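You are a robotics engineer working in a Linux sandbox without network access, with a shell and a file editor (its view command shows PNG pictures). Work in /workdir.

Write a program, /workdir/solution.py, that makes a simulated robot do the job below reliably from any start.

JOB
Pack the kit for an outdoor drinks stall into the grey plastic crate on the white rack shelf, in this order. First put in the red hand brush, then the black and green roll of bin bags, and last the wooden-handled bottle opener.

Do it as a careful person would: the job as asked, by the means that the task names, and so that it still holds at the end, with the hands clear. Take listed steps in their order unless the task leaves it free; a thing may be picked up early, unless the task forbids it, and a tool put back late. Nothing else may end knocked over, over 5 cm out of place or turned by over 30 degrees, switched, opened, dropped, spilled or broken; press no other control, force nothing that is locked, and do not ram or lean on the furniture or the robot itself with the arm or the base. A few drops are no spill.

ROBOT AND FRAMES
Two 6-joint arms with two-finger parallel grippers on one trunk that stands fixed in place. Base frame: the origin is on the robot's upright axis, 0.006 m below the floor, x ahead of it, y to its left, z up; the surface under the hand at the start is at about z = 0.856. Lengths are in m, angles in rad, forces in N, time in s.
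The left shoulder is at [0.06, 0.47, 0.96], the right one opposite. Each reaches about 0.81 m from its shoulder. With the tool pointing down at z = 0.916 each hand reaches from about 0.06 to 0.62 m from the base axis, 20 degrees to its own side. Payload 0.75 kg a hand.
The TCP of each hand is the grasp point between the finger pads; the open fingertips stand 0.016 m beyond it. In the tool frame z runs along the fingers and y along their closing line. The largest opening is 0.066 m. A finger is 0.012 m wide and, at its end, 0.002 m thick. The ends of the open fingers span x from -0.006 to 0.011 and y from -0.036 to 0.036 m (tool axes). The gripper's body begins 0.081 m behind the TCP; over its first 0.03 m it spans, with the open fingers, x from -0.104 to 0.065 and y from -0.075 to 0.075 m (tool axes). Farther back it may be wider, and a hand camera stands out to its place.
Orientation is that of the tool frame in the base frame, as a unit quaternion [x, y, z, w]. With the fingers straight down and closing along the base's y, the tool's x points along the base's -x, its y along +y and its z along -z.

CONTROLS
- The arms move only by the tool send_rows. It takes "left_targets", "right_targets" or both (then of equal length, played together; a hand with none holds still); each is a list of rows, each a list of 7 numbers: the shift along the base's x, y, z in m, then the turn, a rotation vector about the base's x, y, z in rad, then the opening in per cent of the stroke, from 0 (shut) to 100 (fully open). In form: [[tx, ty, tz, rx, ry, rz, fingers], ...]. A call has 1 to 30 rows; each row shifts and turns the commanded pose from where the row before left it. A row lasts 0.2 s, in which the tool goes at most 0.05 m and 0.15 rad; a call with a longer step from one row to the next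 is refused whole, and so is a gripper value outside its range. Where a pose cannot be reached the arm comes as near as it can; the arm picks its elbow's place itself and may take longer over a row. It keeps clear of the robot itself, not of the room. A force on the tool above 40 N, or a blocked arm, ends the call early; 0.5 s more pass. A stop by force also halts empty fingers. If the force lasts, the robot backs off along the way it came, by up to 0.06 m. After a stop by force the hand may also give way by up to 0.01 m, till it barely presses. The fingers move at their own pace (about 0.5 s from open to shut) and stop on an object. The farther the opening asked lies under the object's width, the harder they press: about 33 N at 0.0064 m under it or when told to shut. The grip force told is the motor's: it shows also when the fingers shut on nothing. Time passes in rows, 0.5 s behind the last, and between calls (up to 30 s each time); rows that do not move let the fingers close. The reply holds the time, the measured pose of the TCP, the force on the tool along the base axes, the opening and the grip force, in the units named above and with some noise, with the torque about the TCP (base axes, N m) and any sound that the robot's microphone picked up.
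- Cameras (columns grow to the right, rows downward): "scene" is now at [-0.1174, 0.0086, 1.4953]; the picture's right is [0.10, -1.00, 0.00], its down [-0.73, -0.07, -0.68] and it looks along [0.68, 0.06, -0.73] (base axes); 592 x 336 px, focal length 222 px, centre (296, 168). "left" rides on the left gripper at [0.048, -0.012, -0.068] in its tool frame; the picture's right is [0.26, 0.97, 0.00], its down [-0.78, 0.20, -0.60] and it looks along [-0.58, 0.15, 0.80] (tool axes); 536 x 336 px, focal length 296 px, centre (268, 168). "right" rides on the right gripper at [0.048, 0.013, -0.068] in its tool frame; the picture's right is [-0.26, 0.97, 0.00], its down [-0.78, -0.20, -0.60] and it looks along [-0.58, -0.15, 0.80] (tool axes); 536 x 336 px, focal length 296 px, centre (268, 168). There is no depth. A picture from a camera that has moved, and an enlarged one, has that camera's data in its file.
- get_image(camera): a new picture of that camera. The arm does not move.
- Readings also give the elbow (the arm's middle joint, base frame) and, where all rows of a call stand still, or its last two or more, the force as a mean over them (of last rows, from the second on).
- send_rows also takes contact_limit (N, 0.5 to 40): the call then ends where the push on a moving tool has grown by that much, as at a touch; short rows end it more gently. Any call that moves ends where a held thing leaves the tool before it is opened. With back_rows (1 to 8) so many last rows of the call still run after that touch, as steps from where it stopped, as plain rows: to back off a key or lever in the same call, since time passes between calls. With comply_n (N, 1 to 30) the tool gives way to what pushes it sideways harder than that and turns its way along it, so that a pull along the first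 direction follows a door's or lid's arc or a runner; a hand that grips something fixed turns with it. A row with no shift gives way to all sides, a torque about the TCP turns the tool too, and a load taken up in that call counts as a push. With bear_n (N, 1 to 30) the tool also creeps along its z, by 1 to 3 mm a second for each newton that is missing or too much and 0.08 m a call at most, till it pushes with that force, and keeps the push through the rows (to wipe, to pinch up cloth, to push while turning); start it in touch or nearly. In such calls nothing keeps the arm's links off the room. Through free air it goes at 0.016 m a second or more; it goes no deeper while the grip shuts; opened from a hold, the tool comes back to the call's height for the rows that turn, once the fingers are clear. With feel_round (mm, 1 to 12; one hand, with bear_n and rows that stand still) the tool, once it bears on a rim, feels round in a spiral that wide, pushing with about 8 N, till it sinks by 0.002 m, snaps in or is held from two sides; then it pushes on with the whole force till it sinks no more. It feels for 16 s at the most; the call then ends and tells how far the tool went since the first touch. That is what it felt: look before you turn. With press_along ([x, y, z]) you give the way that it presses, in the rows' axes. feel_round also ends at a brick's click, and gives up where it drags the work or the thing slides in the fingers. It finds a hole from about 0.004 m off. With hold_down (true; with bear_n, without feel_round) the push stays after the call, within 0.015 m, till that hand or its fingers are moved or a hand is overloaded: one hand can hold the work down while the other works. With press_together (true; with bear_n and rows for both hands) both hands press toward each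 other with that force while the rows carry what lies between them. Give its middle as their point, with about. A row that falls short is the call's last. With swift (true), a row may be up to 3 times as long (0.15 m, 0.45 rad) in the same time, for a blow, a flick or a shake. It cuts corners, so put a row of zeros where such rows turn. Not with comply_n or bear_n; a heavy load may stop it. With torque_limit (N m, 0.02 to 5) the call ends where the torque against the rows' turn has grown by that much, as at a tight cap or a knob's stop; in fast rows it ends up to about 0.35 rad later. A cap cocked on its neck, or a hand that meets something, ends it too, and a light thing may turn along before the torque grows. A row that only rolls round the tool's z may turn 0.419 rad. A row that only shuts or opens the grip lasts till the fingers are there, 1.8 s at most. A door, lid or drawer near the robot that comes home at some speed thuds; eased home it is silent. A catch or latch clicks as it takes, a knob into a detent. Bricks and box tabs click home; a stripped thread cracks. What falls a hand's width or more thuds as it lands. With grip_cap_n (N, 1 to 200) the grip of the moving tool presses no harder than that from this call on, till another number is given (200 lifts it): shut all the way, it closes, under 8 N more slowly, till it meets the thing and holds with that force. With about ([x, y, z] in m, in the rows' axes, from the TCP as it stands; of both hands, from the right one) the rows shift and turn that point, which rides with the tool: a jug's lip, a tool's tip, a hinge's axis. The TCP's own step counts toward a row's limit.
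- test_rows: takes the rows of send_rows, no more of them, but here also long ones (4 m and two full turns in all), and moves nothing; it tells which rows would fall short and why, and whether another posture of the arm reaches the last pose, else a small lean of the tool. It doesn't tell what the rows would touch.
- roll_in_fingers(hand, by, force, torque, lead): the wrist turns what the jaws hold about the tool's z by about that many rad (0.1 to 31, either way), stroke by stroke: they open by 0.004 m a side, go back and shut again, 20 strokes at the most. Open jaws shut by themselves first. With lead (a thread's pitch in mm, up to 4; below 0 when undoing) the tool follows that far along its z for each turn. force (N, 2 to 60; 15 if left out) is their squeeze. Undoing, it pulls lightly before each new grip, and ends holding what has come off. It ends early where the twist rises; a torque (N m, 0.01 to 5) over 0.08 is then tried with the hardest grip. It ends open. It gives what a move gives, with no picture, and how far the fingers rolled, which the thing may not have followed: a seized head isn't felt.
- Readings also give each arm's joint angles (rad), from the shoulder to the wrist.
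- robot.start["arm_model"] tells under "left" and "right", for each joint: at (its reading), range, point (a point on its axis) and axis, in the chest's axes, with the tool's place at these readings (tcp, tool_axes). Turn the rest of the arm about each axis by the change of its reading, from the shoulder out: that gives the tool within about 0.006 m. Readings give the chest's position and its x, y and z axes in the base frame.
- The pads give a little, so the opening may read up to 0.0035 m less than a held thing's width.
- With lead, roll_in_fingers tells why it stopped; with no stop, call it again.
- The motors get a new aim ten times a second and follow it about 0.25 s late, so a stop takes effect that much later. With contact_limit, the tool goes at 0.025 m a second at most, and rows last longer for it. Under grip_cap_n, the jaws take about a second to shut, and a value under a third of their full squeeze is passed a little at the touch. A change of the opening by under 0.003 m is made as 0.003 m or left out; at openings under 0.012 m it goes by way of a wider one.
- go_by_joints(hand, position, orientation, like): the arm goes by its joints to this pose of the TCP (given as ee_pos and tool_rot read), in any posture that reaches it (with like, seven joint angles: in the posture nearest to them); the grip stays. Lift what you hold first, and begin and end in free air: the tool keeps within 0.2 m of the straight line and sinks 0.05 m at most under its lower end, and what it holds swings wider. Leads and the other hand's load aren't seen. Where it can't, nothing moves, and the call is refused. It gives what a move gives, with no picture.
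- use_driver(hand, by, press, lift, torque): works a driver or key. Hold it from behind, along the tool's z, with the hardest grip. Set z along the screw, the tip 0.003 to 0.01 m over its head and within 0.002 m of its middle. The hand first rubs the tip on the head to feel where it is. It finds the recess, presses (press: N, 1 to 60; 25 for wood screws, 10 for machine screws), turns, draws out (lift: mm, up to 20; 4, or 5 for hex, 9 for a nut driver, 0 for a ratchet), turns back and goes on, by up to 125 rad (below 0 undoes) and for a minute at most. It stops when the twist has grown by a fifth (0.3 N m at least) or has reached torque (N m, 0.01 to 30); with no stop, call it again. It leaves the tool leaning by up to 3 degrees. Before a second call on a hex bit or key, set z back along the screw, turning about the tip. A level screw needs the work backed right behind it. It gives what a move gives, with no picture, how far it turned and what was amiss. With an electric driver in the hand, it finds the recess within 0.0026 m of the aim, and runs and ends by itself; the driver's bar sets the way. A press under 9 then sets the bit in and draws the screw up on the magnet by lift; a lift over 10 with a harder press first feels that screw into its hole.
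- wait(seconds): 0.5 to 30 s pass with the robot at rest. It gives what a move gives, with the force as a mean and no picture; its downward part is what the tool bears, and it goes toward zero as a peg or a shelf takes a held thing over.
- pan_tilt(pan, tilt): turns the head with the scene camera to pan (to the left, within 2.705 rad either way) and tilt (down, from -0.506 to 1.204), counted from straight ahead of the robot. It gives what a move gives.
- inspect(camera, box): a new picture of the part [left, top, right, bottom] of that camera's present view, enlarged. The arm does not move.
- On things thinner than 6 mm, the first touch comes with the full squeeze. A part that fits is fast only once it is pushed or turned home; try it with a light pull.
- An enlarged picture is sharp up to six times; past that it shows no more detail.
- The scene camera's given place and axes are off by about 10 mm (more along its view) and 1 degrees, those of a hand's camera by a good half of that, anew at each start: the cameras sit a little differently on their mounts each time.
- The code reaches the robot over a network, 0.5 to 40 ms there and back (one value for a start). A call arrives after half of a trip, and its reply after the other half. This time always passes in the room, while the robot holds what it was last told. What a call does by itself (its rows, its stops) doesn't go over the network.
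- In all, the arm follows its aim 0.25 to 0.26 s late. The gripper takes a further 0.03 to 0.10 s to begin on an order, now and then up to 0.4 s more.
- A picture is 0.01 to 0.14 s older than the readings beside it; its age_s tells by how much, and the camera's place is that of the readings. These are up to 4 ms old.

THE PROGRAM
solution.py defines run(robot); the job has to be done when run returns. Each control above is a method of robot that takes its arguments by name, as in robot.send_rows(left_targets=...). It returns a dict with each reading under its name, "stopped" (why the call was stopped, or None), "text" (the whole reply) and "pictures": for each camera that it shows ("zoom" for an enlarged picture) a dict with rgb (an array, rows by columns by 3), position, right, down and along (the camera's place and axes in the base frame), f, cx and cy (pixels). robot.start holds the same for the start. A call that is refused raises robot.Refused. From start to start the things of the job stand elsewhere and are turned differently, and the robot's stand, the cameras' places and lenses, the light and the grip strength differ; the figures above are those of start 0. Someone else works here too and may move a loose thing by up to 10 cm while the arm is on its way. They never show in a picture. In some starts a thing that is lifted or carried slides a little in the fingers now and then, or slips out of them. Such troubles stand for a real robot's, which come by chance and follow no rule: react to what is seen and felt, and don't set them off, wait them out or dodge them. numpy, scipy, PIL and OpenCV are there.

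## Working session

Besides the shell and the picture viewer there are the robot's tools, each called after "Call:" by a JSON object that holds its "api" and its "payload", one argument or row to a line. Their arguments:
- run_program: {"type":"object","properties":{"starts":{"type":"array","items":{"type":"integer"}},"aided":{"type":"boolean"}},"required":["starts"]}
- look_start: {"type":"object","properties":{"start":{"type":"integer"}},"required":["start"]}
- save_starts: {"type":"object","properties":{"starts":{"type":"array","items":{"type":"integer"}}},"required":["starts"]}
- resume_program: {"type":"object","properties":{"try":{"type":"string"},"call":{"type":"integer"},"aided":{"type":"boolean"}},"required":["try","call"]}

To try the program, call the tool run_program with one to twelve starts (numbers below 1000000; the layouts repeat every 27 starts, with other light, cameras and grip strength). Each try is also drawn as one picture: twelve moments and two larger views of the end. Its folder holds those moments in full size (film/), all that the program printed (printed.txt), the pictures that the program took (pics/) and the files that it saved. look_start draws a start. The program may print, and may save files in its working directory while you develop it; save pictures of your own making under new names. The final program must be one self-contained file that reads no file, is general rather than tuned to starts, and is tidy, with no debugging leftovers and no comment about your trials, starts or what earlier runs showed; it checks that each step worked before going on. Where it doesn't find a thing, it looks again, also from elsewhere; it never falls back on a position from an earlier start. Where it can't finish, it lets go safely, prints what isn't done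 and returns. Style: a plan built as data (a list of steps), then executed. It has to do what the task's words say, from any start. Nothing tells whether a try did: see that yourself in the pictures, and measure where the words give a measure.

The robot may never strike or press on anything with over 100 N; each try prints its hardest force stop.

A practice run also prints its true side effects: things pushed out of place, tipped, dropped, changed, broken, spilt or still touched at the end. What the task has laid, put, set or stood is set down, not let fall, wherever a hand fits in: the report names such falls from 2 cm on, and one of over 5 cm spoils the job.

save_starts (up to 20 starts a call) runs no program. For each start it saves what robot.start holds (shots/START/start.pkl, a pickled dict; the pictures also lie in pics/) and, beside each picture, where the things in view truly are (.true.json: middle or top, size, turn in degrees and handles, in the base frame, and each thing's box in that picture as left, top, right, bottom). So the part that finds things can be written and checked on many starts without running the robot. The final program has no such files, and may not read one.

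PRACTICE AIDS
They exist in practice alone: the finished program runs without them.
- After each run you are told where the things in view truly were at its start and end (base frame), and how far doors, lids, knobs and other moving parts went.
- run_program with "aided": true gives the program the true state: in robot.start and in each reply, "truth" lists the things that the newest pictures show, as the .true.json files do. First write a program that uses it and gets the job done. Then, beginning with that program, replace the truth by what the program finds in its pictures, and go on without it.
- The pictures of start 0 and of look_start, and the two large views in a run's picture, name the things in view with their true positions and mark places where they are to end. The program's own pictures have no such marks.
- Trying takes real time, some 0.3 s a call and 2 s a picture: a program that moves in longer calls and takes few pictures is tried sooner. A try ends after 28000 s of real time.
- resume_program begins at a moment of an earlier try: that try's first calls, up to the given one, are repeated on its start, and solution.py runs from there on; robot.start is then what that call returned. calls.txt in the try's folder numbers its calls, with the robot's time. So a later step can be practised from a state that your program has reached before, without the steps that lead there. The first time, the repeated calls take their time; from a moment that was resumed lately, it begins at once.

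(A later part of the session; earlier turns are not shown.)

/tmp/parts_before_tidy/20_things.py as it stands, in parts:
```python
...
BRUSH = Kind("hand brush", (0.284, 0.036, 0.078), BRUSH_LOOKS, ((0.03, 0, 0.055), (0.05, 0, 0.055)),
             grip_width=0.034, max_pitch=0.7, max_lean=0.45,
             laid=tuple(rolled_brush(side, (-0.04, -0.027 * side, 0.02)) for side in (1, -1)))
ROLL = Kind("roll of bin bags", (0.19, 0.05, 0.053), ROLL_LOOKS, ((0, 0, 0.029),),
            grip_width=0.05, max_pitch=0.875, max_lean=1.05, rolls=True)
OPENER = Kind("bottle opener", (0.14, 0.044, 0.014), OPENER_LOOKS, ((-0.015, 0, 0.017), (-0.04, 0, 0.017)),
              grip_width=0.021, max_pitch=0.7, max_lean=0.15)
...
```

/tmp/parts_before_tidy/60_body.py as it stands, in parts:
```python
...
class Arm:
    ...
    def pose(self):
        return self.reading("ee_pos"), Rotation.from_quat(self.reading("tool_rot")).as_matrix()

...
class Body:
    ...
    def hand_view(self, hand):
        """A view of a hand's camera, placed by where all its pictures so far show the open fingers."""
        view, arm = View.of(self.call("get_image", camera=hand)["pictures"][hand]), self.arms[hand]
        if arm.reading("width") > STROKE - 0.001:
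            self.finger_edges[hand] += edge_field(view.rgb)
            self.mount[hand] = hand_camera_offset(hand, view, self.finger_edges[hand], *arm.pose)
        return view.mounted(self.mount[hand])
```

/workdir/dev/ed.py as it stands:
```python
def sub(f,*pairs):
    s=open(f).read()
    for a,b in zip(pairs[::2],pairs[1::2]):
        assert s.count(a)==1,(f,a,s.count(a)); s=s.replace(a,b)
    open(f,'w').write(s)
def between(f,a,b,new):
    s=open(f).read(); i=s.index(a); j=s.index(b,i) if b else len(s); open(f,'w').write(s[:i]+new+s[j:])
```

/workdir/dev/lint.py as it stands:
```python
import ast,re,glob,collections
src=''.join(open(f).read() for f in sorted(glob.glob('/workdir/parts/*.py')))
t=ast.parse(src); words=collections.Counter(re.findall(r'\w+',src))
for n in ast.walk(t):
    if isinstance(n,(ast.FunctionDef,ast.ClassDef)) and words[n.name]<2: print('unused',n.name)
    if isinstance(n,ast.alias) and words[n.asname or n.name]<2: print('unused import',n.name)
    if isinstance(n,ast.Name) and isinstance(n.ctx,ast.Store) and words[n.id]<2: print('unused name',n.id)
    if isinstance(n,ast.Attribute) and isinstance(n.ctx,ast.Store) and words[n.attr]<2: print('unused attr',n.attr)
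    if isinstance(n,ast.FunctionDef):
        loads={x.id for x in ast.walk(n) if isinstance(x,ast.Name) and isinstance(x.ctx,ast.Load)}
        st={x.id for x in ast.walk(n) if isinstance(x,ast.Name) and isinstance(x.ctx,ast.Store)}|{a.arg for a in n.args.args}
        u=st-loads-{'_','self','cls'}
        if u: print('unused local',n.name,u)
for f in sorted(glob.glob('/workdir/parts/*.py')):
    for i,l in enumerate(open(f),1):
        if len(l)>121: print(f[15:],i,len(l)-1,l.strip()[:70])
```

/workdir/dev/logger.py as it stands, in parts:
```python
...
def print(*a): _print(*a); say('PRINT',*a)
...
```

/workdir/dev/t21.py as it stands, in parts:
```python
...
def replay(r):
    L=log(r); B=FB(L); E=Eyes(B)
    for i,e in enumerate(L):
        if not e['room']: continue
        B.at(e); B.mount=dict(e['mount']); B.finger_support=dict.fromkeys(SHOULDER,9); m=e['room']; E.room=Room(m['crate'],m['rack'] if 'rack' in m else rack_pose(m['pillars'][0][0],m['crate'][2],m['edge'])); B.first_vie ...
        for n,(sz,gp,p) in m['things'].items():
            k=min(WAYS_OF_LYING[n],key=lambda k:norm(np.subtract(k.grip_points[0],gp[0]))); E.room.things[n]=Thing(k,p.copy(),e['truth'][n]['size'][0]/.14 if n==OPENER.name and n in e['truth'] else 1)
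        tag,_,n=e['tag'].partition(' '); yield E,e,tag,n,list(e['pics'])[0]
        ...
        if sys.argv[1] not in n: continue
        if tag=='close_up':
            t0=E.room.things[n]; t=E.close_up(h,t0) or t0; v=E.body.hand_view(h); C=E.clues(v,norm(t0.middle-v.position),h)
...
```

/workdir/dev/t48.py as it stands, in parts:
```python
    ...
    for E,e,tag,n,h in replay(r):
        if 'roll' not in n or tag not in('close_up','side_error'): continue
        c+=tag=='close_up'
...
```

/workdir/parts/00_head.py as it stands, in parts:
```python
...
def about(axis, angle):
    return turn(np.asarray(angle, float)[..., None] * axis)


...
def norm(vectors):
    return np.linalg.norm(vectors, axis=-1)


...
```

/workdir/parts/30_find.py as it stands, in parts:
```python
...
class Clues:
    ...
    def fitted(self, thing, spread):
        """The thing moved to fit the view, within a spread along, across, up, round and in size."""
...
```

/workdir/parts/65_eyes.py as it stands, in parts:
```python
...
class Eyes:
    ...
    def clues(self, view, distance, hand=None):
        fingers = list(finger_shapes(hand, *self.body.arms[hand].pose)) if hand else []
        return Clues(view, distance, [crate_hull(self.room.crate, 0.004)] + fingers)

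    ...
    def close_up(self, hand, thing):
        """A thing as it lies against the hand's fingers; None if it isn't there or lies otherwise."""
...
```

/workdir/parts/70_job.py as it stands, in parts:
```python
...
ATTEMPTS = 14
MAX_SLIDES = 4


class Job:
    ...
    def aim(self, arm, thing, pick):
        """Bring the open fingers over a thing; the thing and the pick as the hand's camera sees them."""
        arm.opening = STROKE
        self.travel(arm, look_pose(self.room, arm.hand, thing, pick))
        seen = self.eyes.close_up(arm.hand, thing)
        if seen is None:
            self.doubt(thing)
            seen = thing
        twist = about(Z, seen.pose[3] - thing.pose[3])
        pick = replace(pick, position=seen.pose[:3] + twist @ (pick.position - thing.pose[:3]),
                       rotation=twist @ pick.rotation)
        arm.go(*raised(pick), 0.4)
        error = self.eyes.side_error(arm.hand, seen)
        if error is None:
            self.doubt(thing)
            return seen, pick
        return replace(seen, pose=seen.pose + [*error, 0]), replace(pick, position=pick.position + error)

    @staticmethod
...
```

View /tmp/a.png

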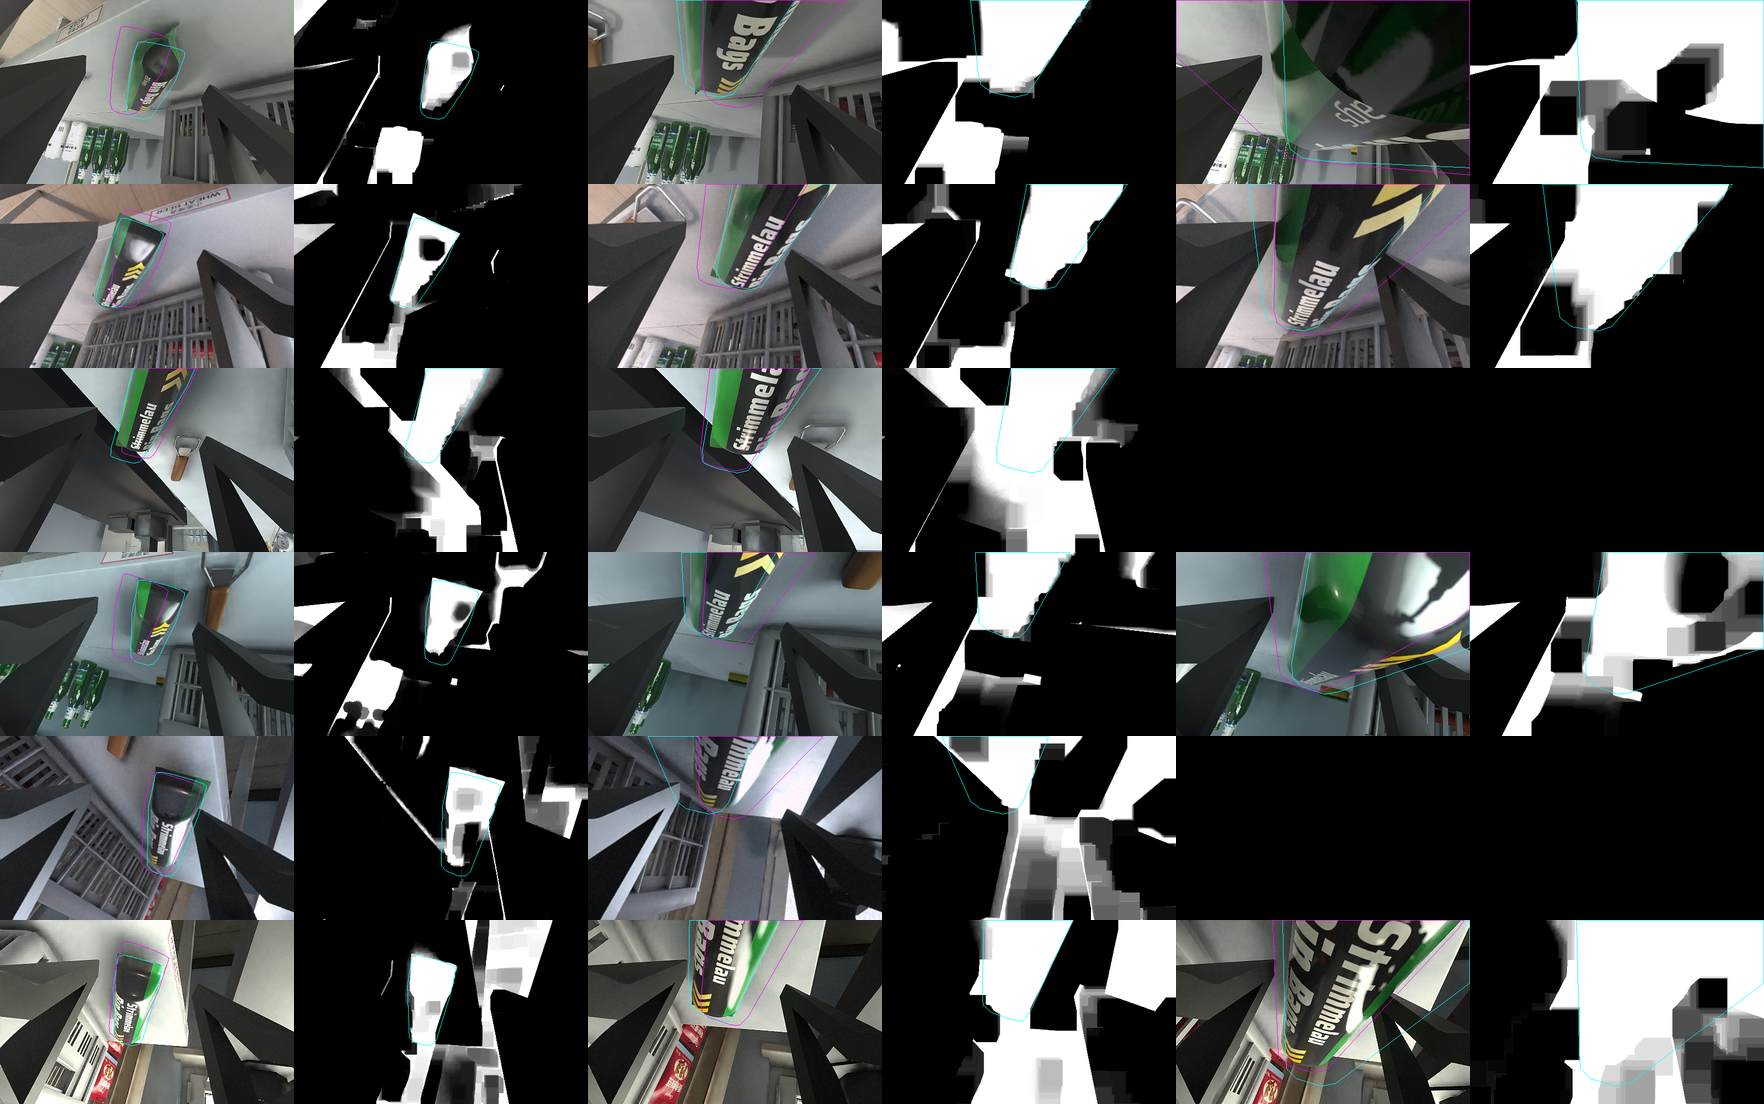

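```bash
cd /workdir/dev && export OMP_NUM_THREADS=1 OPENBLAS_NUM_THREADS=1 && cat > t49.py <<'E'
from t21 import *
def one(r):
    seen=None; out=[]
    for E,e,tag,n,h in replay(r):
        if tag=='close_up':
            seen=E.close_up(h,E.room.things[n]); k=0
        if tag=='side_error' and seen and n!=OPENER.name:
            v=E.body.hand_view(h); C=E.clues(v,norm(seen.middle-v.position),h)
            s=C.fitted(seen,(0.004, 0.01, 0.003, 0.05, 0)); ac=about(Z,seen.pose[3])@Y; p,R=E.body.arms[h].pose; ac*=np.sign(ac@R[:,1])*(1 if h=='left' else -1)
            er=(s.middle-seen.middle)@ac
            if k==0: seen=replace(seen,pose=seen.pose+[*(er*ac),0]); a=er
            else: out.append((n,h,a,er))
            k+=1
    return out
from multiprocessing import Pool
with Pool(2) as P: o=sum(P.map(one,sys.argv[1:]),[])
for n in (BRUSH.name,ROLL.name):
    A=np.array([x[2:] for x in o if x[0]==n])*1000
    print(n,len(A),'mean',A.mean(0),'rms',np.sqrt((A**2).mean(0)),'fit',np.polyfit(A[:,0],A[:,1],1))
    for g in (1,.8,.7,.6,.5,.3,0): res=A[:,1]+(1-g)*A[:,0]; print('  gain',g,'rms %.1f max %.0f'%(np.sqrt((res**2).mean()),abs(res).max()))
E
python3 t49.py ../runs/016* ../runs/019* ../runs/020*
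```

```text
hand brush 32 mean [0.474 0.363] rms [3.848 2.842] fit [-0.034  0.379]
  gain 1 rms 2.8 max 10
  gain 0.8 rms 2.9 max 10
  gain 0.7 rms 3.0 max 10
  gain 0.6 rms 3.2 max 10
  gain 0.5 rms 3.4 max 10
  gain 0.3 rms 3.9 max 10
  gain 0 rms 4.7 max 11
roll of bin bags 70 mean [-2.02   0.762] rms [7.093 4.436] fit [-0.276  0.204]
  gain 1 rms 4.4 max 11
  gain 0.8 rms 4.0 max 8
  gain 0.7 rms 4.0 max 9
  gain 0.6 rms 4.0 max 10
  gain 0.5 rms 4.2 max 11
  gain 0.3 rms 4.9 max 14
  gain 0 rms 6.4 max 19
```

```bash
cd /workdir && cat > /tmp/e.py <<'E'
import sys; sys.path.insert(0,'dev')
from ed import *
sub('parts/70_job.py',
'''        return replace(seen, pose=seen.pose + [*error, 0]), replace(pick, position=pick.position + error)
''','''        shift = NEARER_VIEW_WEIGHT * error
        return replace(seen, pose=seen.pose + [*shift, 0]), replace(pick, position=pick.position + shift)
''',
'''MAX_SLIDES = 4
''','''MAX_SLIDES = 4
NEARER_VIEW_WEIGHT = 0.8
''')
E
python3 /tmp/e.py && cat parts/*.py > solution.py && python3 dev/lint.py && python3 -c "import solution" && grep -n -i -E "truth|pickle|open\(|hook|start [0-9]" solution.py; wc -l solution.py; rm -rf __pycache__
```

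```text
unused __getitem__
unused __len__
1842 solution.py
```

Call:
{"api": "run_program", "payload": {
  "starts": [1003,1004,1005,1006,1007,1008,1009,1010,1011,1012,1013,1014]
}}

```text
start 1003: the program ran to its end; ended at 402 s after 176 calls; force stops 0; side effects: none; picture: runs/021_start1003/film.png
truly, at the start (base frame, m): hand brush middle [0.278, 0.153, 0.879], turned -79.0 degrees; order crate middle [0.555, 0.052, 0.925], turned 14.0 degrees; roll of bin bags middle [0.426, -0.332, 0.867], turned 104.0 degrees; bottle opener middle [0.314, -0.106, 0.847], turned -85.0 degrees; right curtain middle [0.461, 0.528, 1.199], slid to 0.6446 (shut 0.0, open 0.806); bean packet middle [0.478, 0.396, 0.9], turned -85.0 degrees
truly, at the end (base frame, m): hand brush middle [0.611, 0.067, 0.87], turned -134.0 degrees; order crate middle [0.565, 0.062, 0.925], turned 12.0 degrees; roll of bin bags middle [0.42, 0.061, 0.879], turned 105.0 degrees; bottle opener middle [0.541, 0.104, 0.859], turned 48.0 degrees; right curtain middle [0.461, 0.528, 1.199], slid to 0.6446 (shut 0.0, open 0.806); bean packet middle [0.478, 0.396, 0.9], turned -85.0 degrees
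truly, parts that move: right curtain slides from 0 (shut) to 806 (open) mm: 644.6 at the start, 644.6 to 644.6 on the way, 644.6 at the end
The brush, the bin bags and the opener are in the crate.

start 1004: the program ran to its end; ended at 256 s after 132 calls; force stops 0; side effects: none; picture: runs/021_start1004/film.png
truly, at the start (base frame, m): hand brush middle [0.232, 0.142, 0.88], turned -90.0 degrees; order crate middle [0.53, 0.065, 0.927], turned 27.0 degrees; roll of bin bags middle [0.455, -0.345, 0.868], turned 131.0 degrees; bottle opener middle [0.227, -0.173, 0.848], turned 112.0 degrees; right curtain middle [0.445, 0.496, 1.201], slid to 0.6446 (shut 0.0, open 0.806); bean packet middle [0.451, 0.363, 0.902], turned -90.0 degrees
truly, at the end (base frame, m): hand brush middle [0.543, -0.022, 0.872], turned 26.0 degrees; order crate middle [0.531, 0.065, 0.927], turned 27.0 degrees; roll of bin bags middle [0.451, 0.048, 0.879], turned -126.0 degrees; bottle opener middle [0.585, 0.161, 0.86], turned 162.0 degrees; right curtain middle [0.445, 0.496, 1.201], slid to 0.6446 (shut 0.0, open 0.806); bean packet middle [0.451, 0.363, 0.902], turned -90.0 degrees; ring pull middle [0.557, -0.629, 1.005], turned to -0.0 degrees (shut 0.0, open 85.0); ring pull middle [0.534, -0.726, 1.005], turned to -0.0 degrees (shut 0.0, open 85.0); wheat beer can middle [0.558, -0.629, 0.925], turned -102.0 degrees
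truly, parts that move: right curtain slides from 0 (shut) to 806 (open) mm: 644.6 at the start, 644.6 to 644.6 on the way, 644.6 at the end; ring pull turns from 0 (shut) to 85 (open) degrees: -0 at the start, -0 to -0 on the way, -0 at the end; ring pull turns from 0 (shut) to 85 (open) degrees: -0 at the start, -0 to -0 on the way, -0 at the end; ring pull turns from 0 (shut) to 85 (open) degrees: -0 at the start, -0 to -0 on the way, -0 at the end
Looking again: the roll of bin bags does not lie as it was seen
The brush, the bin bags and the opener are in the crate.

start 1005: the program ran to its end; ended at 484 s after 271 calls; force stops 0; side effects: none; picture: runs/021_start1005/film.png
truly, at the start (base frame, m): hand brush middle [0.326, 0.186, 0.891], turned 80.0 degrees; order crate middle [0.608, 0.116, 0.937], turned -4.0 degrees; roll of bin bags middle [0.468, -0.277, 0.879], turned 137.0 degrees; bottle opener middle [0.308, -0.084, 0.859], turned 86.0 degrees; right curtain middle [0.593, 0.528, 1.211], slid to 0.6446 (shut 0.0, open 0.806); ring pull middle [0.599, -0.603, 1.016], turned to -0.0 degrees (shut 0.0, open 85.0); bean packet middle [0.585, 0.395, 0.912], turned -95.0 degrees; wheat beer can middle [0.6, -0.603, 0.936], turned -107.0 degrees; wheat beer can middle [0.569, -0.698, 0.936], turned -115.0 degrees; crown cap middle [0.715, -0.561, 1.125], turned -81.0 degrees
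truly, at the end (base frame, m): hand brush middle [0.609, 0.038, 0.882], turned 179.0 degrees; order crate middle [0.608, 0.116, 0.937], turned -4.0 degrees; roll of bin bags middle [0.65, 0.164, 0.891], turned 148.0 degrees; bottle opener middle [0.537, 0.143, 0.871], turned 162.0 degrees; right curtain middle [0.593, 0.528, 1.211], slid to 0.6446 (shut 0.0, open 0.806); ring pull middle [0.599, -0.603, 1.016], turned to -0.0 degrees (shut 0.0, open 85.0); bean packet middle [0.585, 0.395, 0.912], turned -95.0 degrees
truly, parts that move: right curtain slides from 0 (shut) to 806 (open) mm: 644.6 at the start, 644.6 to 644.6 on the way, 644.6 at the end; ring pull turns from 0 (shut) to 85 (open) degrees: -0 at the start, -0 to -0 on the way, -0 at the end; ring pull turns from 0 (shut) to 85 (open) degrees: -0 at the start, -0 to -0 on the way, -0 at the end; ring pull turns from 0 (shut) to 85 (open) degrees: -0 at the start, -0 to -0 on the way, -0 at the end
Looking again: the roll of bin bags does not lie as it was seen
Looking again: stopped in row 9 (right hand): the held thing left the tool; the commanded pose is now the measured one
Looking again: the roll of bin bags does not lie as it was seen
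Looking again: the roll of bin bags does not lie as it was seen
Looking again: the roll of bin bags does not lie as it was seen
Looking again: stopped in row 7 (right hand): the held thing left the tool; the commanded pose is now the measured one
The brush, the bin bags and the opener are in the crate.

start 1006: the program ran to its end; ended at 317 s after 172 calls; force stops 0; side effects: none; picture: runs/021_start1006/film.png
truly, at the start (base frame, m): hand brush middle [0.339, 0.193, 0.899], turned -81.0 degrees; order crate middle [0.617, 0.135, 0.945], turned -7.0 degrees; roll of bin bags middle [0.647, -0.254, 0.886], turned 80.0 degrees; bottle opener middle [0.326, -0.116, 0.867], turned -54.0 degrees; right curtain middle [0.476, 0.569, 1.219], slid to 0.6446 (shut 0.0, open 0.806); bean packet middle [0.492, 0.436, 0.92], turned -85.0 degrees; ring pull middle [0.676, -0.544, 1.024], turned to -0.0 degrees (shut 0.0, open 85.0); ring pull middle [0.662, -0.643, 1.024], turned to -0.0 degrees (shut 0.0, open 85.0); bean packet middle [0.492, 0.436, 0.775], turned -79.0 degrees; wheat beer can middle [0.677, -0.544, 0.943], turned -97.0 degrees
truly, at the end (base frame, m): hand brush middle [0.636, 0.195, 0.89], turned 169.0 degrees; order crate middle [0.617, 0.135, 0.945], turned -7.0 degrees; roll of bin bags middle [0.563, 0.057, 0.897], turned -8.0 degrees; bottle opener middle [0.595, 0.107, 0.879], turned -10.0 degrees; right curtain middle [0.476, 0.569, 1.219], slid to 0.6446 (shut 0.0, open 0.806); bean packet middle [0.492, 0.436, 0.92], turned -85.0 degrees
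truly, parts that move: right curtain slides from 0 (shut) to 806 (open) mm: 644.6 at the start, 644.6 to 644.6 on the way, 644.6 at the end; ring pull turns from 0 (shut) to 85 (open) degrees: -0 at the start, -0 to -0 on the way, -0 at the end; ring pull turns from 0 (shut) to 85 (open) degrees: -0 at the start, -0 to -0 on the way, -0 at the end; ring pull turns from 0 (shut) to 85 (open) degrees: -0 at the start, -0 to -0 on the way, -0 at the end
Looking again: the roll of bin bags does not lie as it was seen
Looking again: the roll of bin bags does not lie as it was seen
The brush, the bin bags and the opener are in the crate.

start 1007: the program ran to its end; ended at 228 s after 124 calls; force stops 0; side effects: none; picture: runs/021_start1007/film.png
truly, at the start (base frame, m): hand brush middle [0.26, 0.21, 0.889], turned -53.0 degrees; order crate middle [0.542, 0.013, 0.935], turned -82.0 degrees; roll of bin bags middle [0.536, -0.349, 0.876], turned -41.0 degrees; bottle opener middle [0.327, -0.197, 0.857], turned -114.0 degrees; right curtain middle [0.48, 0.565, 1.209], slid to 0.6446 (shut 0.0, open 0.806); bean packet middle [0.495, 0.433, 0.91], turned -85.0 degrees; ring pull middle [0.677, -0.548, 1.013], turned to -0.0 degrees (shut 0.0, open 85.0); ring pull middle [0.662, -0.646, 1.013], turned to -0.0 degrees (shut 0.0, open 85.0); bean packet middle [0.495, 0.433, 0.765], turned -79.0 degrees
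truly, at the end (base frame, m): hand brush middle [0.615, 0.032, 0.88], turned 99.0 degrees; order crate middle [0.542, 0.014, 0.935], turned -82.0 degrees; roll of bin bags middle [0.493, -0.005, 0.888], turned 70.0 degrees; bottle opener middle [0.539, -0.094, 0.869], turned -96.0 degrees; right curtain middle [0.48, 0.565, 1.209], slid to 0.6446 (shut 0.0, open 0.806); bean packet middle [0.495, 0.433, 0.91], turned -85.0 degrees
truly, parts that move: right curtain slides from 0 (shut) to 806 (open) mm: 644.6 at the start, 644.6 to 644.6 on the way, 644.6 at the end; ring pull turns from 0 (shut) to 85 (open) degrees: -0 at the start, -0 to -0 on the way, -0 at the end; ring pull turns from 0 (shut) to 85 (open) degrees: -0 at the start, -0 to -0 on the way, -0 at the end; ring pull turns from 0 (shut) to 85 (open) degrees: -0 at the start, -0 to -0 on the way, -0 at the end; ring pull turns from 0 (shut) to 85 (open) degrees: -0 at the start, -0 to -0 on the way, -0 at the end; ring pull turns from 0 (shut) to 85 (open) degrees: -0 at the start, -0 to -0 on the way, -0 at the end
The brush, the bin bags and the opener are in the crate.

start 1008: the program ran to its end; ended at 495 s after 259 calls; force stops 0; side effects: none; picture: runs/021_start1008/film.png
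truly, at the start (base frame, m): hand brush middle [0.305, 0.157, 0.891], turned 57.0 degrees; order crate middle [0.656, 0.098, 0.937], turned 169.0 degrees; roll of bin bags middle [0.5, -0.196, 0.878], turned -169.0 degrees; bottle opener middle [0.315, -0.204, 0.859], turned -71.0 degrees; right curtain middle [0.457, 0.529, 1.211], slid to 0.6446 (shut 0.0, open 0.806); bean packet middle [0.476, 0.396, 0.912], turned -84.0 degrees; ring pull middle [0.681, -0.58, 1.016], turned to -0.0 degrees (shut 0.0, open 85.0); bean packet middle [0.476, 0.396, 0.767], turned -78.0 degrees; ring pull middle [0.668, -0.679, 1.016], turned to -0.0 degrees (shut 0.0, open 85.0)
truly, at the end (base frame, m): hand brush middle [0.673, 0.075, 0.882], turned -166.0 degrees; order crate middle [0.656, 0.098, 0.937], turned 169.0 degrees; roll of bin bags middle [0.603, 0.203, 0.89], turned 163.0 degrees; bottle opener middle [0.576, 0.136, 0.871], turned 179.0 degrees; right curtain middle [0.457, 0.529, 1.211], slid to 0.6446 (shut 0.0, open 0.806); bean packet middle [0.476, 0.396, 0.912], turned -84.0 degrees
truly, parts that move: right curtain slides from 0 (shut) to 806 (open) mm: 644.6 at the start, 644.6 to 644.6 on the way, 644.6 at the end; ring pull turns from 0 (shut) to 85 (open) degrees: -0 at the start, -0 to -0 on the way, -0 at the end; ring pull turns from 0 (shut) to 85 (open) degrees: -0 at the start, -0 to -0 on the way, -0 at the end
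Looking again: the hand brush does not lie as it was seen
Looking again: the roll of bin bags does not lie as it was seen
Looking again: the roll of bin bags does not lie as it was seen
Looking again: the roll of bin bags does not lie as it was seen
The brush, the bin bags and the opener are in the crate.

start 1009: the program ran to its end; ended at 405 s after 196 calls; force stops 0; side effects: none; picture: runs/021_start1009/film.png
truly, at the start (base frame, m): hand brush middle [0.331, 0.087, 0.887], turned -105.0 degrees; order crate middle [0.549, -0.03, 0.933], turned -99.0 degrees; roll of bin bags middle [0.345, -0.453, 0.874], turned -108.0 degrees; bottle opener middle [0.304, -0.121, 0.855], turned 72.0 degrees; right curtain middle [0.579, 0.42, 1.207], slid to 0.6446 (shut 0.0, open 0.806); bean packet middle [0.569, 0.287, 0.908], turned -96.0 degrees
truly, at the end (base frame, m): hand brush middle [0.507, -0.044, 0.878], turned -99.0 degrees; order crate middle [0.557, -0.035, 0.933], turned -101.0 degrees; roll of bin bags middle [0.647, -0.097, 0.885], turned 76.0 degrees; bottle opener middle [0.59, -0.116, 0.867], turned 79.0 degrees; right curtain middle [0.579, 0.42, 1.207], slid to 0.6446 (shut 0.0, open 0.806); ring pull middle [0.559, -0.71, 1.012], turned to -0.0 degrees (shut 0.0, open 85.0); bean packet middle [0.569, 0.287, 0.908], turned -96.0 degrees
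truly, parts that move: right curtain slides from 0 (shut) to 806 (open) mm: 644.6 at the start, 644.6 to 644.6 on the way, 644.6 at the end; ring pull turns from 0 (shut) to 85 (open) degrees: -0 at the start, -0 to -0 on the way, -0 at the end; ring pull turns from 0 (shut) to 85 (open) degrees: -0 at the start, -0 to -0 on the way, -0 at the end; ring pull turns from 0 (shut) to 85 (open) degrees: -0 at the start, -0 to -0 on the way, -0 at the end
Looking again: stopped in row 24 (right hand): the held thing left the tool; the commanded pose is now the measured one
Looking again: stopped in row 10 (right hand): the held thing left the tool; the commanded pose is now the measured one
Looking again: the roll of bin bags does not lie as it was seen
Looking again: stopped in row 5 (right hand): the held thing left the tool; the commanded pose is now the measured one
Looking again: stopped in row 9 (right hand): the held thing left the tool; the commanded pose is now the measured one
The brush, the bin bags and the opener are in the crate.

start 1010: the program ran to its end; ended at 375 s after 202 calls; force stops 0; side effects: none; picture: runs/021_start1010/film.png
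truly, at the start (base frame, m): hand brush middle [0.337, 0.292, 0.882], turned -87.0 degrees; order crate middle [0.605, 0.135, 0.928], turned 171.0 degrees; roll of bin bags middle [0.511, -0.199, 0.869], turned 52.0 degrees; bottle opener middle [0.368, -0.1, 0.85], turned -124.0 degrees; ring pull middle [0.572, -0.597, 1.007], turned to -0.0 degrees (shut 0.0, open 85.0); ring pull middle [0.604, -0.502, 1.007], turned to -0.0 degrees (shut 0.0, open 85.0); wheat beer can middle [0.573, -0.597, 0.926], turned -115.0 degrees; wheat beer can middle [0.605, -0.502, 0.926], turned -107.0 degrees; crown cap middle [0.72, -0.46, 1.116], turned -81.0 degrees; ring pull middle [0.629, -0.568, 0.877], turned to -0.0 degrees (shut 0.0, open 85.0)
truly, at the end (base frame, m): hand brush middle [0.582, 0.054, 0.873], turned 173.0 degrees; order crate middle [0.605, 0.135, 0.928], turned 171.0 degrees; roll of bin bags middle [0.664, 0.166, 0.881], turned -40.0 degrees; bottle opener middle [0.58, 0.147, 0.862], turned -24.0 degrees; ring pull middle [0.572, -0.597, 1.007], turned to -0.0 degrees (shut 0.0, open 85.0); ring pull middle [0.604, -0.502, 1.007], turned to -0.0 degrees (shut 0.0, open 85.0); wheat beer can middle [0.573, -0.597, 0.926], turned -115.0 degrees
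truly, parts that move: ring pull turns from 0 (shut) to 85 (open) degrees: -0 at the start, -0 to -0 on the way, -0 at the end; ring pull turns from 0 (shut) to 85 (open) degrees: -0 at the start, -0 to -0 on the way, -0 at the end; ring pull turns from 0 (shut) to 85 (open) degrees: -0 at the start, -0 to -0 on the way, -0 at the end; right curtain slides from 0 (shut) to 806 (open) mm: 644.6 at the start, 644.6 to 644.6 on the way, 644.6 at the end; ring pull turns from 0 (shut) to 85 (open) degrees: -0 at the start, -0 to -0 on the way, -0 at the end
The brush, the bin bags and the opener are in the crate.

start 1011: the program ran to its end; ended at 436 s after 254 calls; force stops 0; side effects: none; picture: runs/021_start1011/film.png
truly, at the start (base frame, m): hand brush middle [0.425, 0.229, 0.884], turned 87.0 degrees; order crate middle [0.699, 0.171, 0.93], turned -18.0 degrees; roll of bin bags middle [0.444, -0.305, 0.872], turned -118.0 degrees; bottle opener middle [0.394, -0.124, 0.852], turned 179.0 degrees; ring pull middle [0.638, -0.542, 1.009], turned to -0.0 degrees (shut 0.0, open 85.0); ring pull middle [0.609, -0.637, 1.009], turned to -0.0 degrees (shut 0.0, open 85.0); wheat beer can middle [0.639, -0.542, 0.929], turned -106.0 degrees; wheat beer can middle [0.61, -0.637, 0.929], turned -114.0 degrees
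truly, at the end (base frame, m): hand brush middle [0.711, 0.255, 0.875], turned 159.0 degrees; order crate middle [0.699, 0.172, 0.93], turned -18.0 degrees; roll of bin bags middle [0.617, 0.122, 0.884], turned -3.0 degrees; bottle opener middle [0.606, 0.191, 0.864], turned 178.0 degrees; right curtain middle [0.611, 0.589, 1.204], slid to 0.6446 (shut 0.0, open 0.806); ring pull middle [0.609, -0.637, 1.009], turned to -0.0 degrees (shut 0.0, open 85.0); ring pull middle [0.638, -0.542, 1.009], turned to -0.0 degrees (shut 0.0, open 85.0)
truly, parts that move: ring pull turns from 0 (shut) to 85 (open) degrees: -0 at the start, -0 to -0 on the way, -0 at the end; ring pull turns from 0 (shut) to 85 (open) degrees: -0 at the start, -0 to -0 on the way, -0 at the end; right curtain slides from 0 (shut) to 806 (open) mm: 644.6 at the start, 644.6 to 644.6 on the way, 644.6 at the end; ring pull turns from 0 (shut) to 85 (open) degrees: -0 at the start, -0 to -0 on the way, -0 at the end; ring pull turns from 0 (shut) to 85 (open) degrees: -0 at the start, -0 to -0 on the way, -0 at the end; ring pull turns from 0 (shut) to 85 (open) degrees: -0 at the start, -0 to -0 on the way, -0 at the end; ring pull turns from 0 (shut) to 85 (open) degrees: -0 at the start, -0 to -0 on the way, -0 at the end
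Looking again: stopped in row 9 (left hand): the held thing left the tool; the commanded pose is now the measured one
The brush, the bin bags and the opener are in the crate.

start 1012: the program ran to its end; ended at 298 s after 162 calls; force stops 0; side effects: none; picture: runs/021_start1012/film.png
truly, at the start (base frame, m): hand brush middle [0.283, 0.192, 0.881], turned -64.0 degrees; order crate middle [0.562, 0.122, 0.927], turned -93.0 degrees; roll of bin bags middle [0.567, -0.249, 0.868], turned 171.0 degrees; bottle opener middle [0.3, -0.074, 0.849], turned 74.0 degrees; right curtain middle [0.459, 0.596, 1.201], slid to 0.6446 (shut 0.0, open 0.806); bean packet middle [0.476, 0.464, 0.902], turned -85.0 degrees; ring pull middle [0.671, -0.514, 1.005], turned to -0.0 degrees (shut 0.0, open 85.0); ring pull middle [0.657, -0.613, 1.005], turned to -0.0 degrees (shut 0.0, open 85.0); bean packet middle [0.476, 0.464, 0.757], turned -79.0 degrees; wheat beer can middle [0.672, -0.514, 0.925], turned -97.0 degrees
truly, at the end (base frame, m): hand brush middle [0.652, 0.124, 0.872], turned 93.0 degrees; order crate middle [0.56, 0.123, 0.927], turned -93.0 degrees; roll of bin bags middle [0.514, 0.054, 0.88], turned 117.0 degrees; bottle opener middle [0.546, 0.202, 0.861], turned 104.0 degrees; right curtain middle [0.459, 0.596, 1.201], slid to 0.6446 (shut 0.0, open 0.806); bean packet middle [0.476, 0.464, 0.902], turned -85.0 degrees
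truly, parts that move: right curtain slides from 0 (shut) to 806 (open) mm: 644.6 at the start, 644.6 to 644.6 on the way, 644.6 at the end; ring pull turns from 0 (shut) to 85 (open) degrees: -0 at the start, -0 to -0 on the way, -0 at the end; ring pull turns from 0 (shut) to 85 (open) degrees: -0 at the start, -0 to -0 on the way, -0 at the end; ring pull turns from 0 (shut) to 85 (open) degrees: -0 at the start, -0 to -0 on the way, -0 at the end
The brush, the bin bags and the opener are in the crate.

start 1013: the program ran to its end; ended at 280 s after 153 calls; force stops 0; side effects: none; picture: runs/021_start1013/film.png
truly, at the start (base frame, m): hand brush middle [0.351, 0.182, 0.888], turned 89.0 degrees; order crate middle [0.615, 0.085, 0.934], turned -11.0 degrees; roll of bin bags middle [0.404, -0.305, 0.876], turned 119.0 degrees; bottle opener middle [0.319, -0.109, 0.856], turned 89.0 degrees; right curtain middle [0.527, 0.535, 1.208], slid to 0.6446 (shut 0.0, open 0.806); bean packet middle [0.529, 0.402, 0.909], turned -91.0 degrees; ring pull middle [0.606, -0.592, 1.013], turned to -0.0 degrees (shut 0.0, open 85.0); ring pull middle [0.58, -0.689, 1.013], turned to -0.0 degrees (shut 0.0, open 85.0); wheat beer can middle [0.607, -0.593, 0.933], turned -103.0 degrees; crown cap middle [0.719, -0.544, 1.123], turned -77.0 degrees; wheat beer can middle [0.581, -0.689, 0.933], turned -111.0 degrees
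truly, at the end (base frame, m): hand brush middle [0.599, 0.011, 0.879], turned 172.0 degrees; order crate middle [0.615, 0.085, 0.934], turned -11.0 degrees; roll of bin bags middle [0.636, 0.136, 0.888], turned -38.0 degrees; bottle opener middle [0.523, 0.116, 0.868], turned 155.0 degrees; right curtain middle [0.527, 0.535, 1.208], slid to 0.6446 (shut 0.0, open 0.806); bean packet middle [0.529, 0.402, 0.909], turned -91.0 degrees
truly, parts that move: right curtain slides from 0 (shut) to 806 (open) mm: 644.6 at the start, 644.6 to 644.6 on the way, 644.6 at the end; ring pull turns from 0 (shut) to 85 (open) degrees: -0 at the start, -0 to -0 on the way, -0 at the end; ring pull turns from 0 (shut) to 85 (open) degrees: -0 at the start, -0 to -0 on the way, -0 at the end; ring pull turns from 0 (shut) to 85 (open) degrees: -0 at the start, -0 to -0 on the way, -0 at the end
The brush, the bin bags and the opener are in the crate.

start 1014: the program ran to its end; ended at 221 s after 119 calls; force stops 0; side effects: none; picture: runs/021_start1014/film.png
truly, at the start (base frame, m): hand brush middle [0.295, 0.18, 0.884], turned -87.0 degrees; order crate middle [0.513, 0.023, 0.93], turned -90.0 degrees; roll of bin bags middle [0.448, -0.305, 0.871], turned 128.0 degrees; bottle opener middle [0.29, -0.158, 0.852], turned 103.0 degrees; right curtain middle [0.537, 0.538, 1.204], slid to 0.6446 (shut 0.0, open 0.806); bean packet middle [0.536, 0.404, 0.905], turned -92.0 degrees
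truly, at the end (base frame, m): hand brush middle [0.436, 0.02, 0.875], turned -89.0 degrees; order crate middle [0.512, 0.023, 0.93], turned -90.0 degrees; roll of bin bags middle [0.602, -0.017, 0.883], turned 87.0 degrees; bottle opener middle [0.522, -0.018, 0.864], turned 90.0 degrees; right curtain middle [0.537, 0.538, 1.204], slid to 0.6446 (shut 0.0, open 0.806); bean packet middle [0.536, 0.404, 0.905], turned -92.0 degrees; ring pull middle [0.599, -0.591, 1.009], turned to -0.0 degrees (shut 0.0, open 85.0)
truly, parts that move: right curtain slides from 0 (shut) to 806 (open) mm: 644.6 at the start, 644.6 to 644.6 on the way, 644.6 at the end; ring pull turns from 0 (shut) to 85 (open) degrees: -0 at the start, -0 to -0 on the way, -0 at the end; ring pull turns from 0 (shut) to 85 (open) degrees: -0 at the start, -0 to -0 on the way, -0 at the end; ring pull turns from 0 (shut) to 85 (open) degrees: -0 at the start, -0 to -0 on the way, -0 at the end; ring pull turns from 0 (shut) to 85 (open) degrees: -0 at the start, -0 to -0 on the way, -0 at the end; ring pull turns from 0 (shut) to 85 (open) degrees: -0 at the start, -0 to -0 on the way, -0 at the end
The brush, the bin bags and the opener are in the crate.
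```

```bash
cd /workdir && cat > dev/endcheck.py <<'E'
import numpy as np,sys
S=[(.284,.078),(.19,.05),(.14,.044)]
for l in sys.stdin:
    if not l.strip(): continue
    v=list(map(float,l.split())); s=int(v[0]); b,c,r,o=np.reshape(v[1:17],(4,4)); out=[]
    a=np.radians(c[3]); R=np.array([[np.cos(a),-np.sin(a)],[np.sin(a),np.cos(a)]])
    for t,(L,W) in zip((b,r,o),S):
        p=(t[:2]-c[:2])@R; d=np.radians(t[3]-c[3]); e=np.array([L*abs(np.cos(d))+W*abs(np.sin(d)),L*abs(np.sin(d))+W*abs(np.cos(d))])/2
        out.append('wall %3.0f z %2.0f'%(1000*(np.array([.188,.138])-abs(p)-e).min(),1000*(t[2]-c[2]+.085-.012)))
    print(s,' | '.join(out))
E
python3 dev/endcheck.py <<'E'
1003 .611 .067 .87 -134 .565 .062 .925 12 .42 .061 .879 105 .541 .104 .859 48
1004 .543 -.022 .872 26 .531 .065 .927 27 .451 .048 .879 -126 .585 .161 .86 162
1005 .609 .038 .882 179 .608 .116 .937 -4 .65 .164 .891 148 .537 .143 .871 162
1006 .636 .195 .89 169 .617 .135 .945 -7 .563 .057 .897 -8 .595 .107 .879 -10
1007 .615 .032 .88 99 .542 .014 .935 -82 .493 -.005 .888 70 .539 -.094 .869 -96
1008 .673 .075 .882 -166 .656 .098 .937 169 .603 .203 .89 163 .576 .136 .871 179
1009 .507 -.044 .878 -99 .557 -.035 .933 -101 .647 -.097 .885 76 .59 -.116 .867 79
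1010 .582 .054 .873 173 .605 .135 .928 171 .664 .166 .881 -40 .58 .147 .862 -24
1011 .711 .255 .875 159 .699 .172 .93 -18 .617 .122 .884 -3 .606 .191 .864 178
1012 .652 .124 .872 93 .56 .123 .927 -93 .514 .054 .88 117 .546 .202 .861 104
1013 .599 .011 .879 172 .615 .085 .934 -11 .636 .136 .888 -38 .523 .116 .868 155
1014 .436 .02 .875 -89 .512 .023 .93 -90 .602 -.017 .883 87 .522 -.018 .864 90
E
cut -c1-150 runs/021_start1009/calls.txt | grep -v "send_rows" | head -70; grep -n "left the tool" runs/021_start1009/calls.txt | cut -c1-200
```

```text
1003 wall   2 z 18 | wall  13 z 27 | wall  33 z  7
1004 wall  14 z 18 | wall  13 z 25 | wall  12 z  6
1005 wall  14 z 18 | wall  21 z 27 | wall  42 z  7
1006 wall  27 z 18 | wall  27 z 25 | wall  82 z  7
1007 wall  22 z 18 | wall  20 z 26 | wall   8 z  7
1008 wall  22 z 18 | wall  10 z 26 | wall  29 z  7
1009 wall  26 z 18 | wall   8 z 25 | wall  45 z  7
1010 wall  10 z 18 | wall  28 z 26 | wall  88 z  7
1011 wall   9 z 18 | wall  16 z 27 | wall  20 z  7
1012 wall  -7 z 18 | wall  22 z 26 | wall  36 z  7
1013 wall  16 z 18 | wall  19 z 27 | wall  19 z  7
1014 wall  21 z 18 | wall  18 z 26 | wall  77 z  7
3 6.3 s pan_tilt
4 6.3 s inspect
5 13.8 s pan_tilt
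6 13.8 s inspect
7 15.4 s pan_tilt
8 15.4 s inspect
9 17.0 s pan_tilt
10 17.0 s inspect
11 18.6 s pan_tilt
12 18.6 s inspect
13 19.8 s pan_tilt
14 19.8 s inspect
15 29.4 s inspect
16 29.5 s inspect
17 30.0 s inspect
18 30.4 s inspect
19 30.8 s inspect
21 50.2 s get_image
23 54.5 s get_image
27 59.6 s get_image
36 87.3 s get_image
39 95.9 s inspect
40 95.9 s inspect
41 96.1 s inspect
43 103.8 s get_image
45 107.6 s get_image
49 112.6 s get_image
55 126.4 s inspect
56 126.5 s inspect
57 126.7 s inspect
59 134.5 s get_image
61 140.8 s inspect
62 140.8 s inspect
63 141.1 s inspect
65 148.6 s get_image
67 152.6 s get_image
71 157.7 s get_image
78 173.2 s inspect
79 173.3 s inspect
80 173.5 s inspect
82 180.9 s get_image
84 185.2 s get_image
88 190.3 s get_image
93 206.3 s inspect
109 228.7 s get_image
111 234.9 s inspect
112 234.9 s inspect
113 235.2 s inspect
115 242.7 s get_image
117 245.7 s get_image
134 272.9 s inspect
135 273.0 s inspect
136 273.2 s inspect
138 296.8 s inspect
147 314.7 s inspect
148 317.6 s inspect
149 317.6 s inspect
150 317.9 s inspect
152 328.1 s get_image
154 331.4 s get_image
168 354.4 s inspect
183 375.8 s get_image
185 382.1 s inspect
187 386.9 s inspect
196 404.6 s inspect
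```

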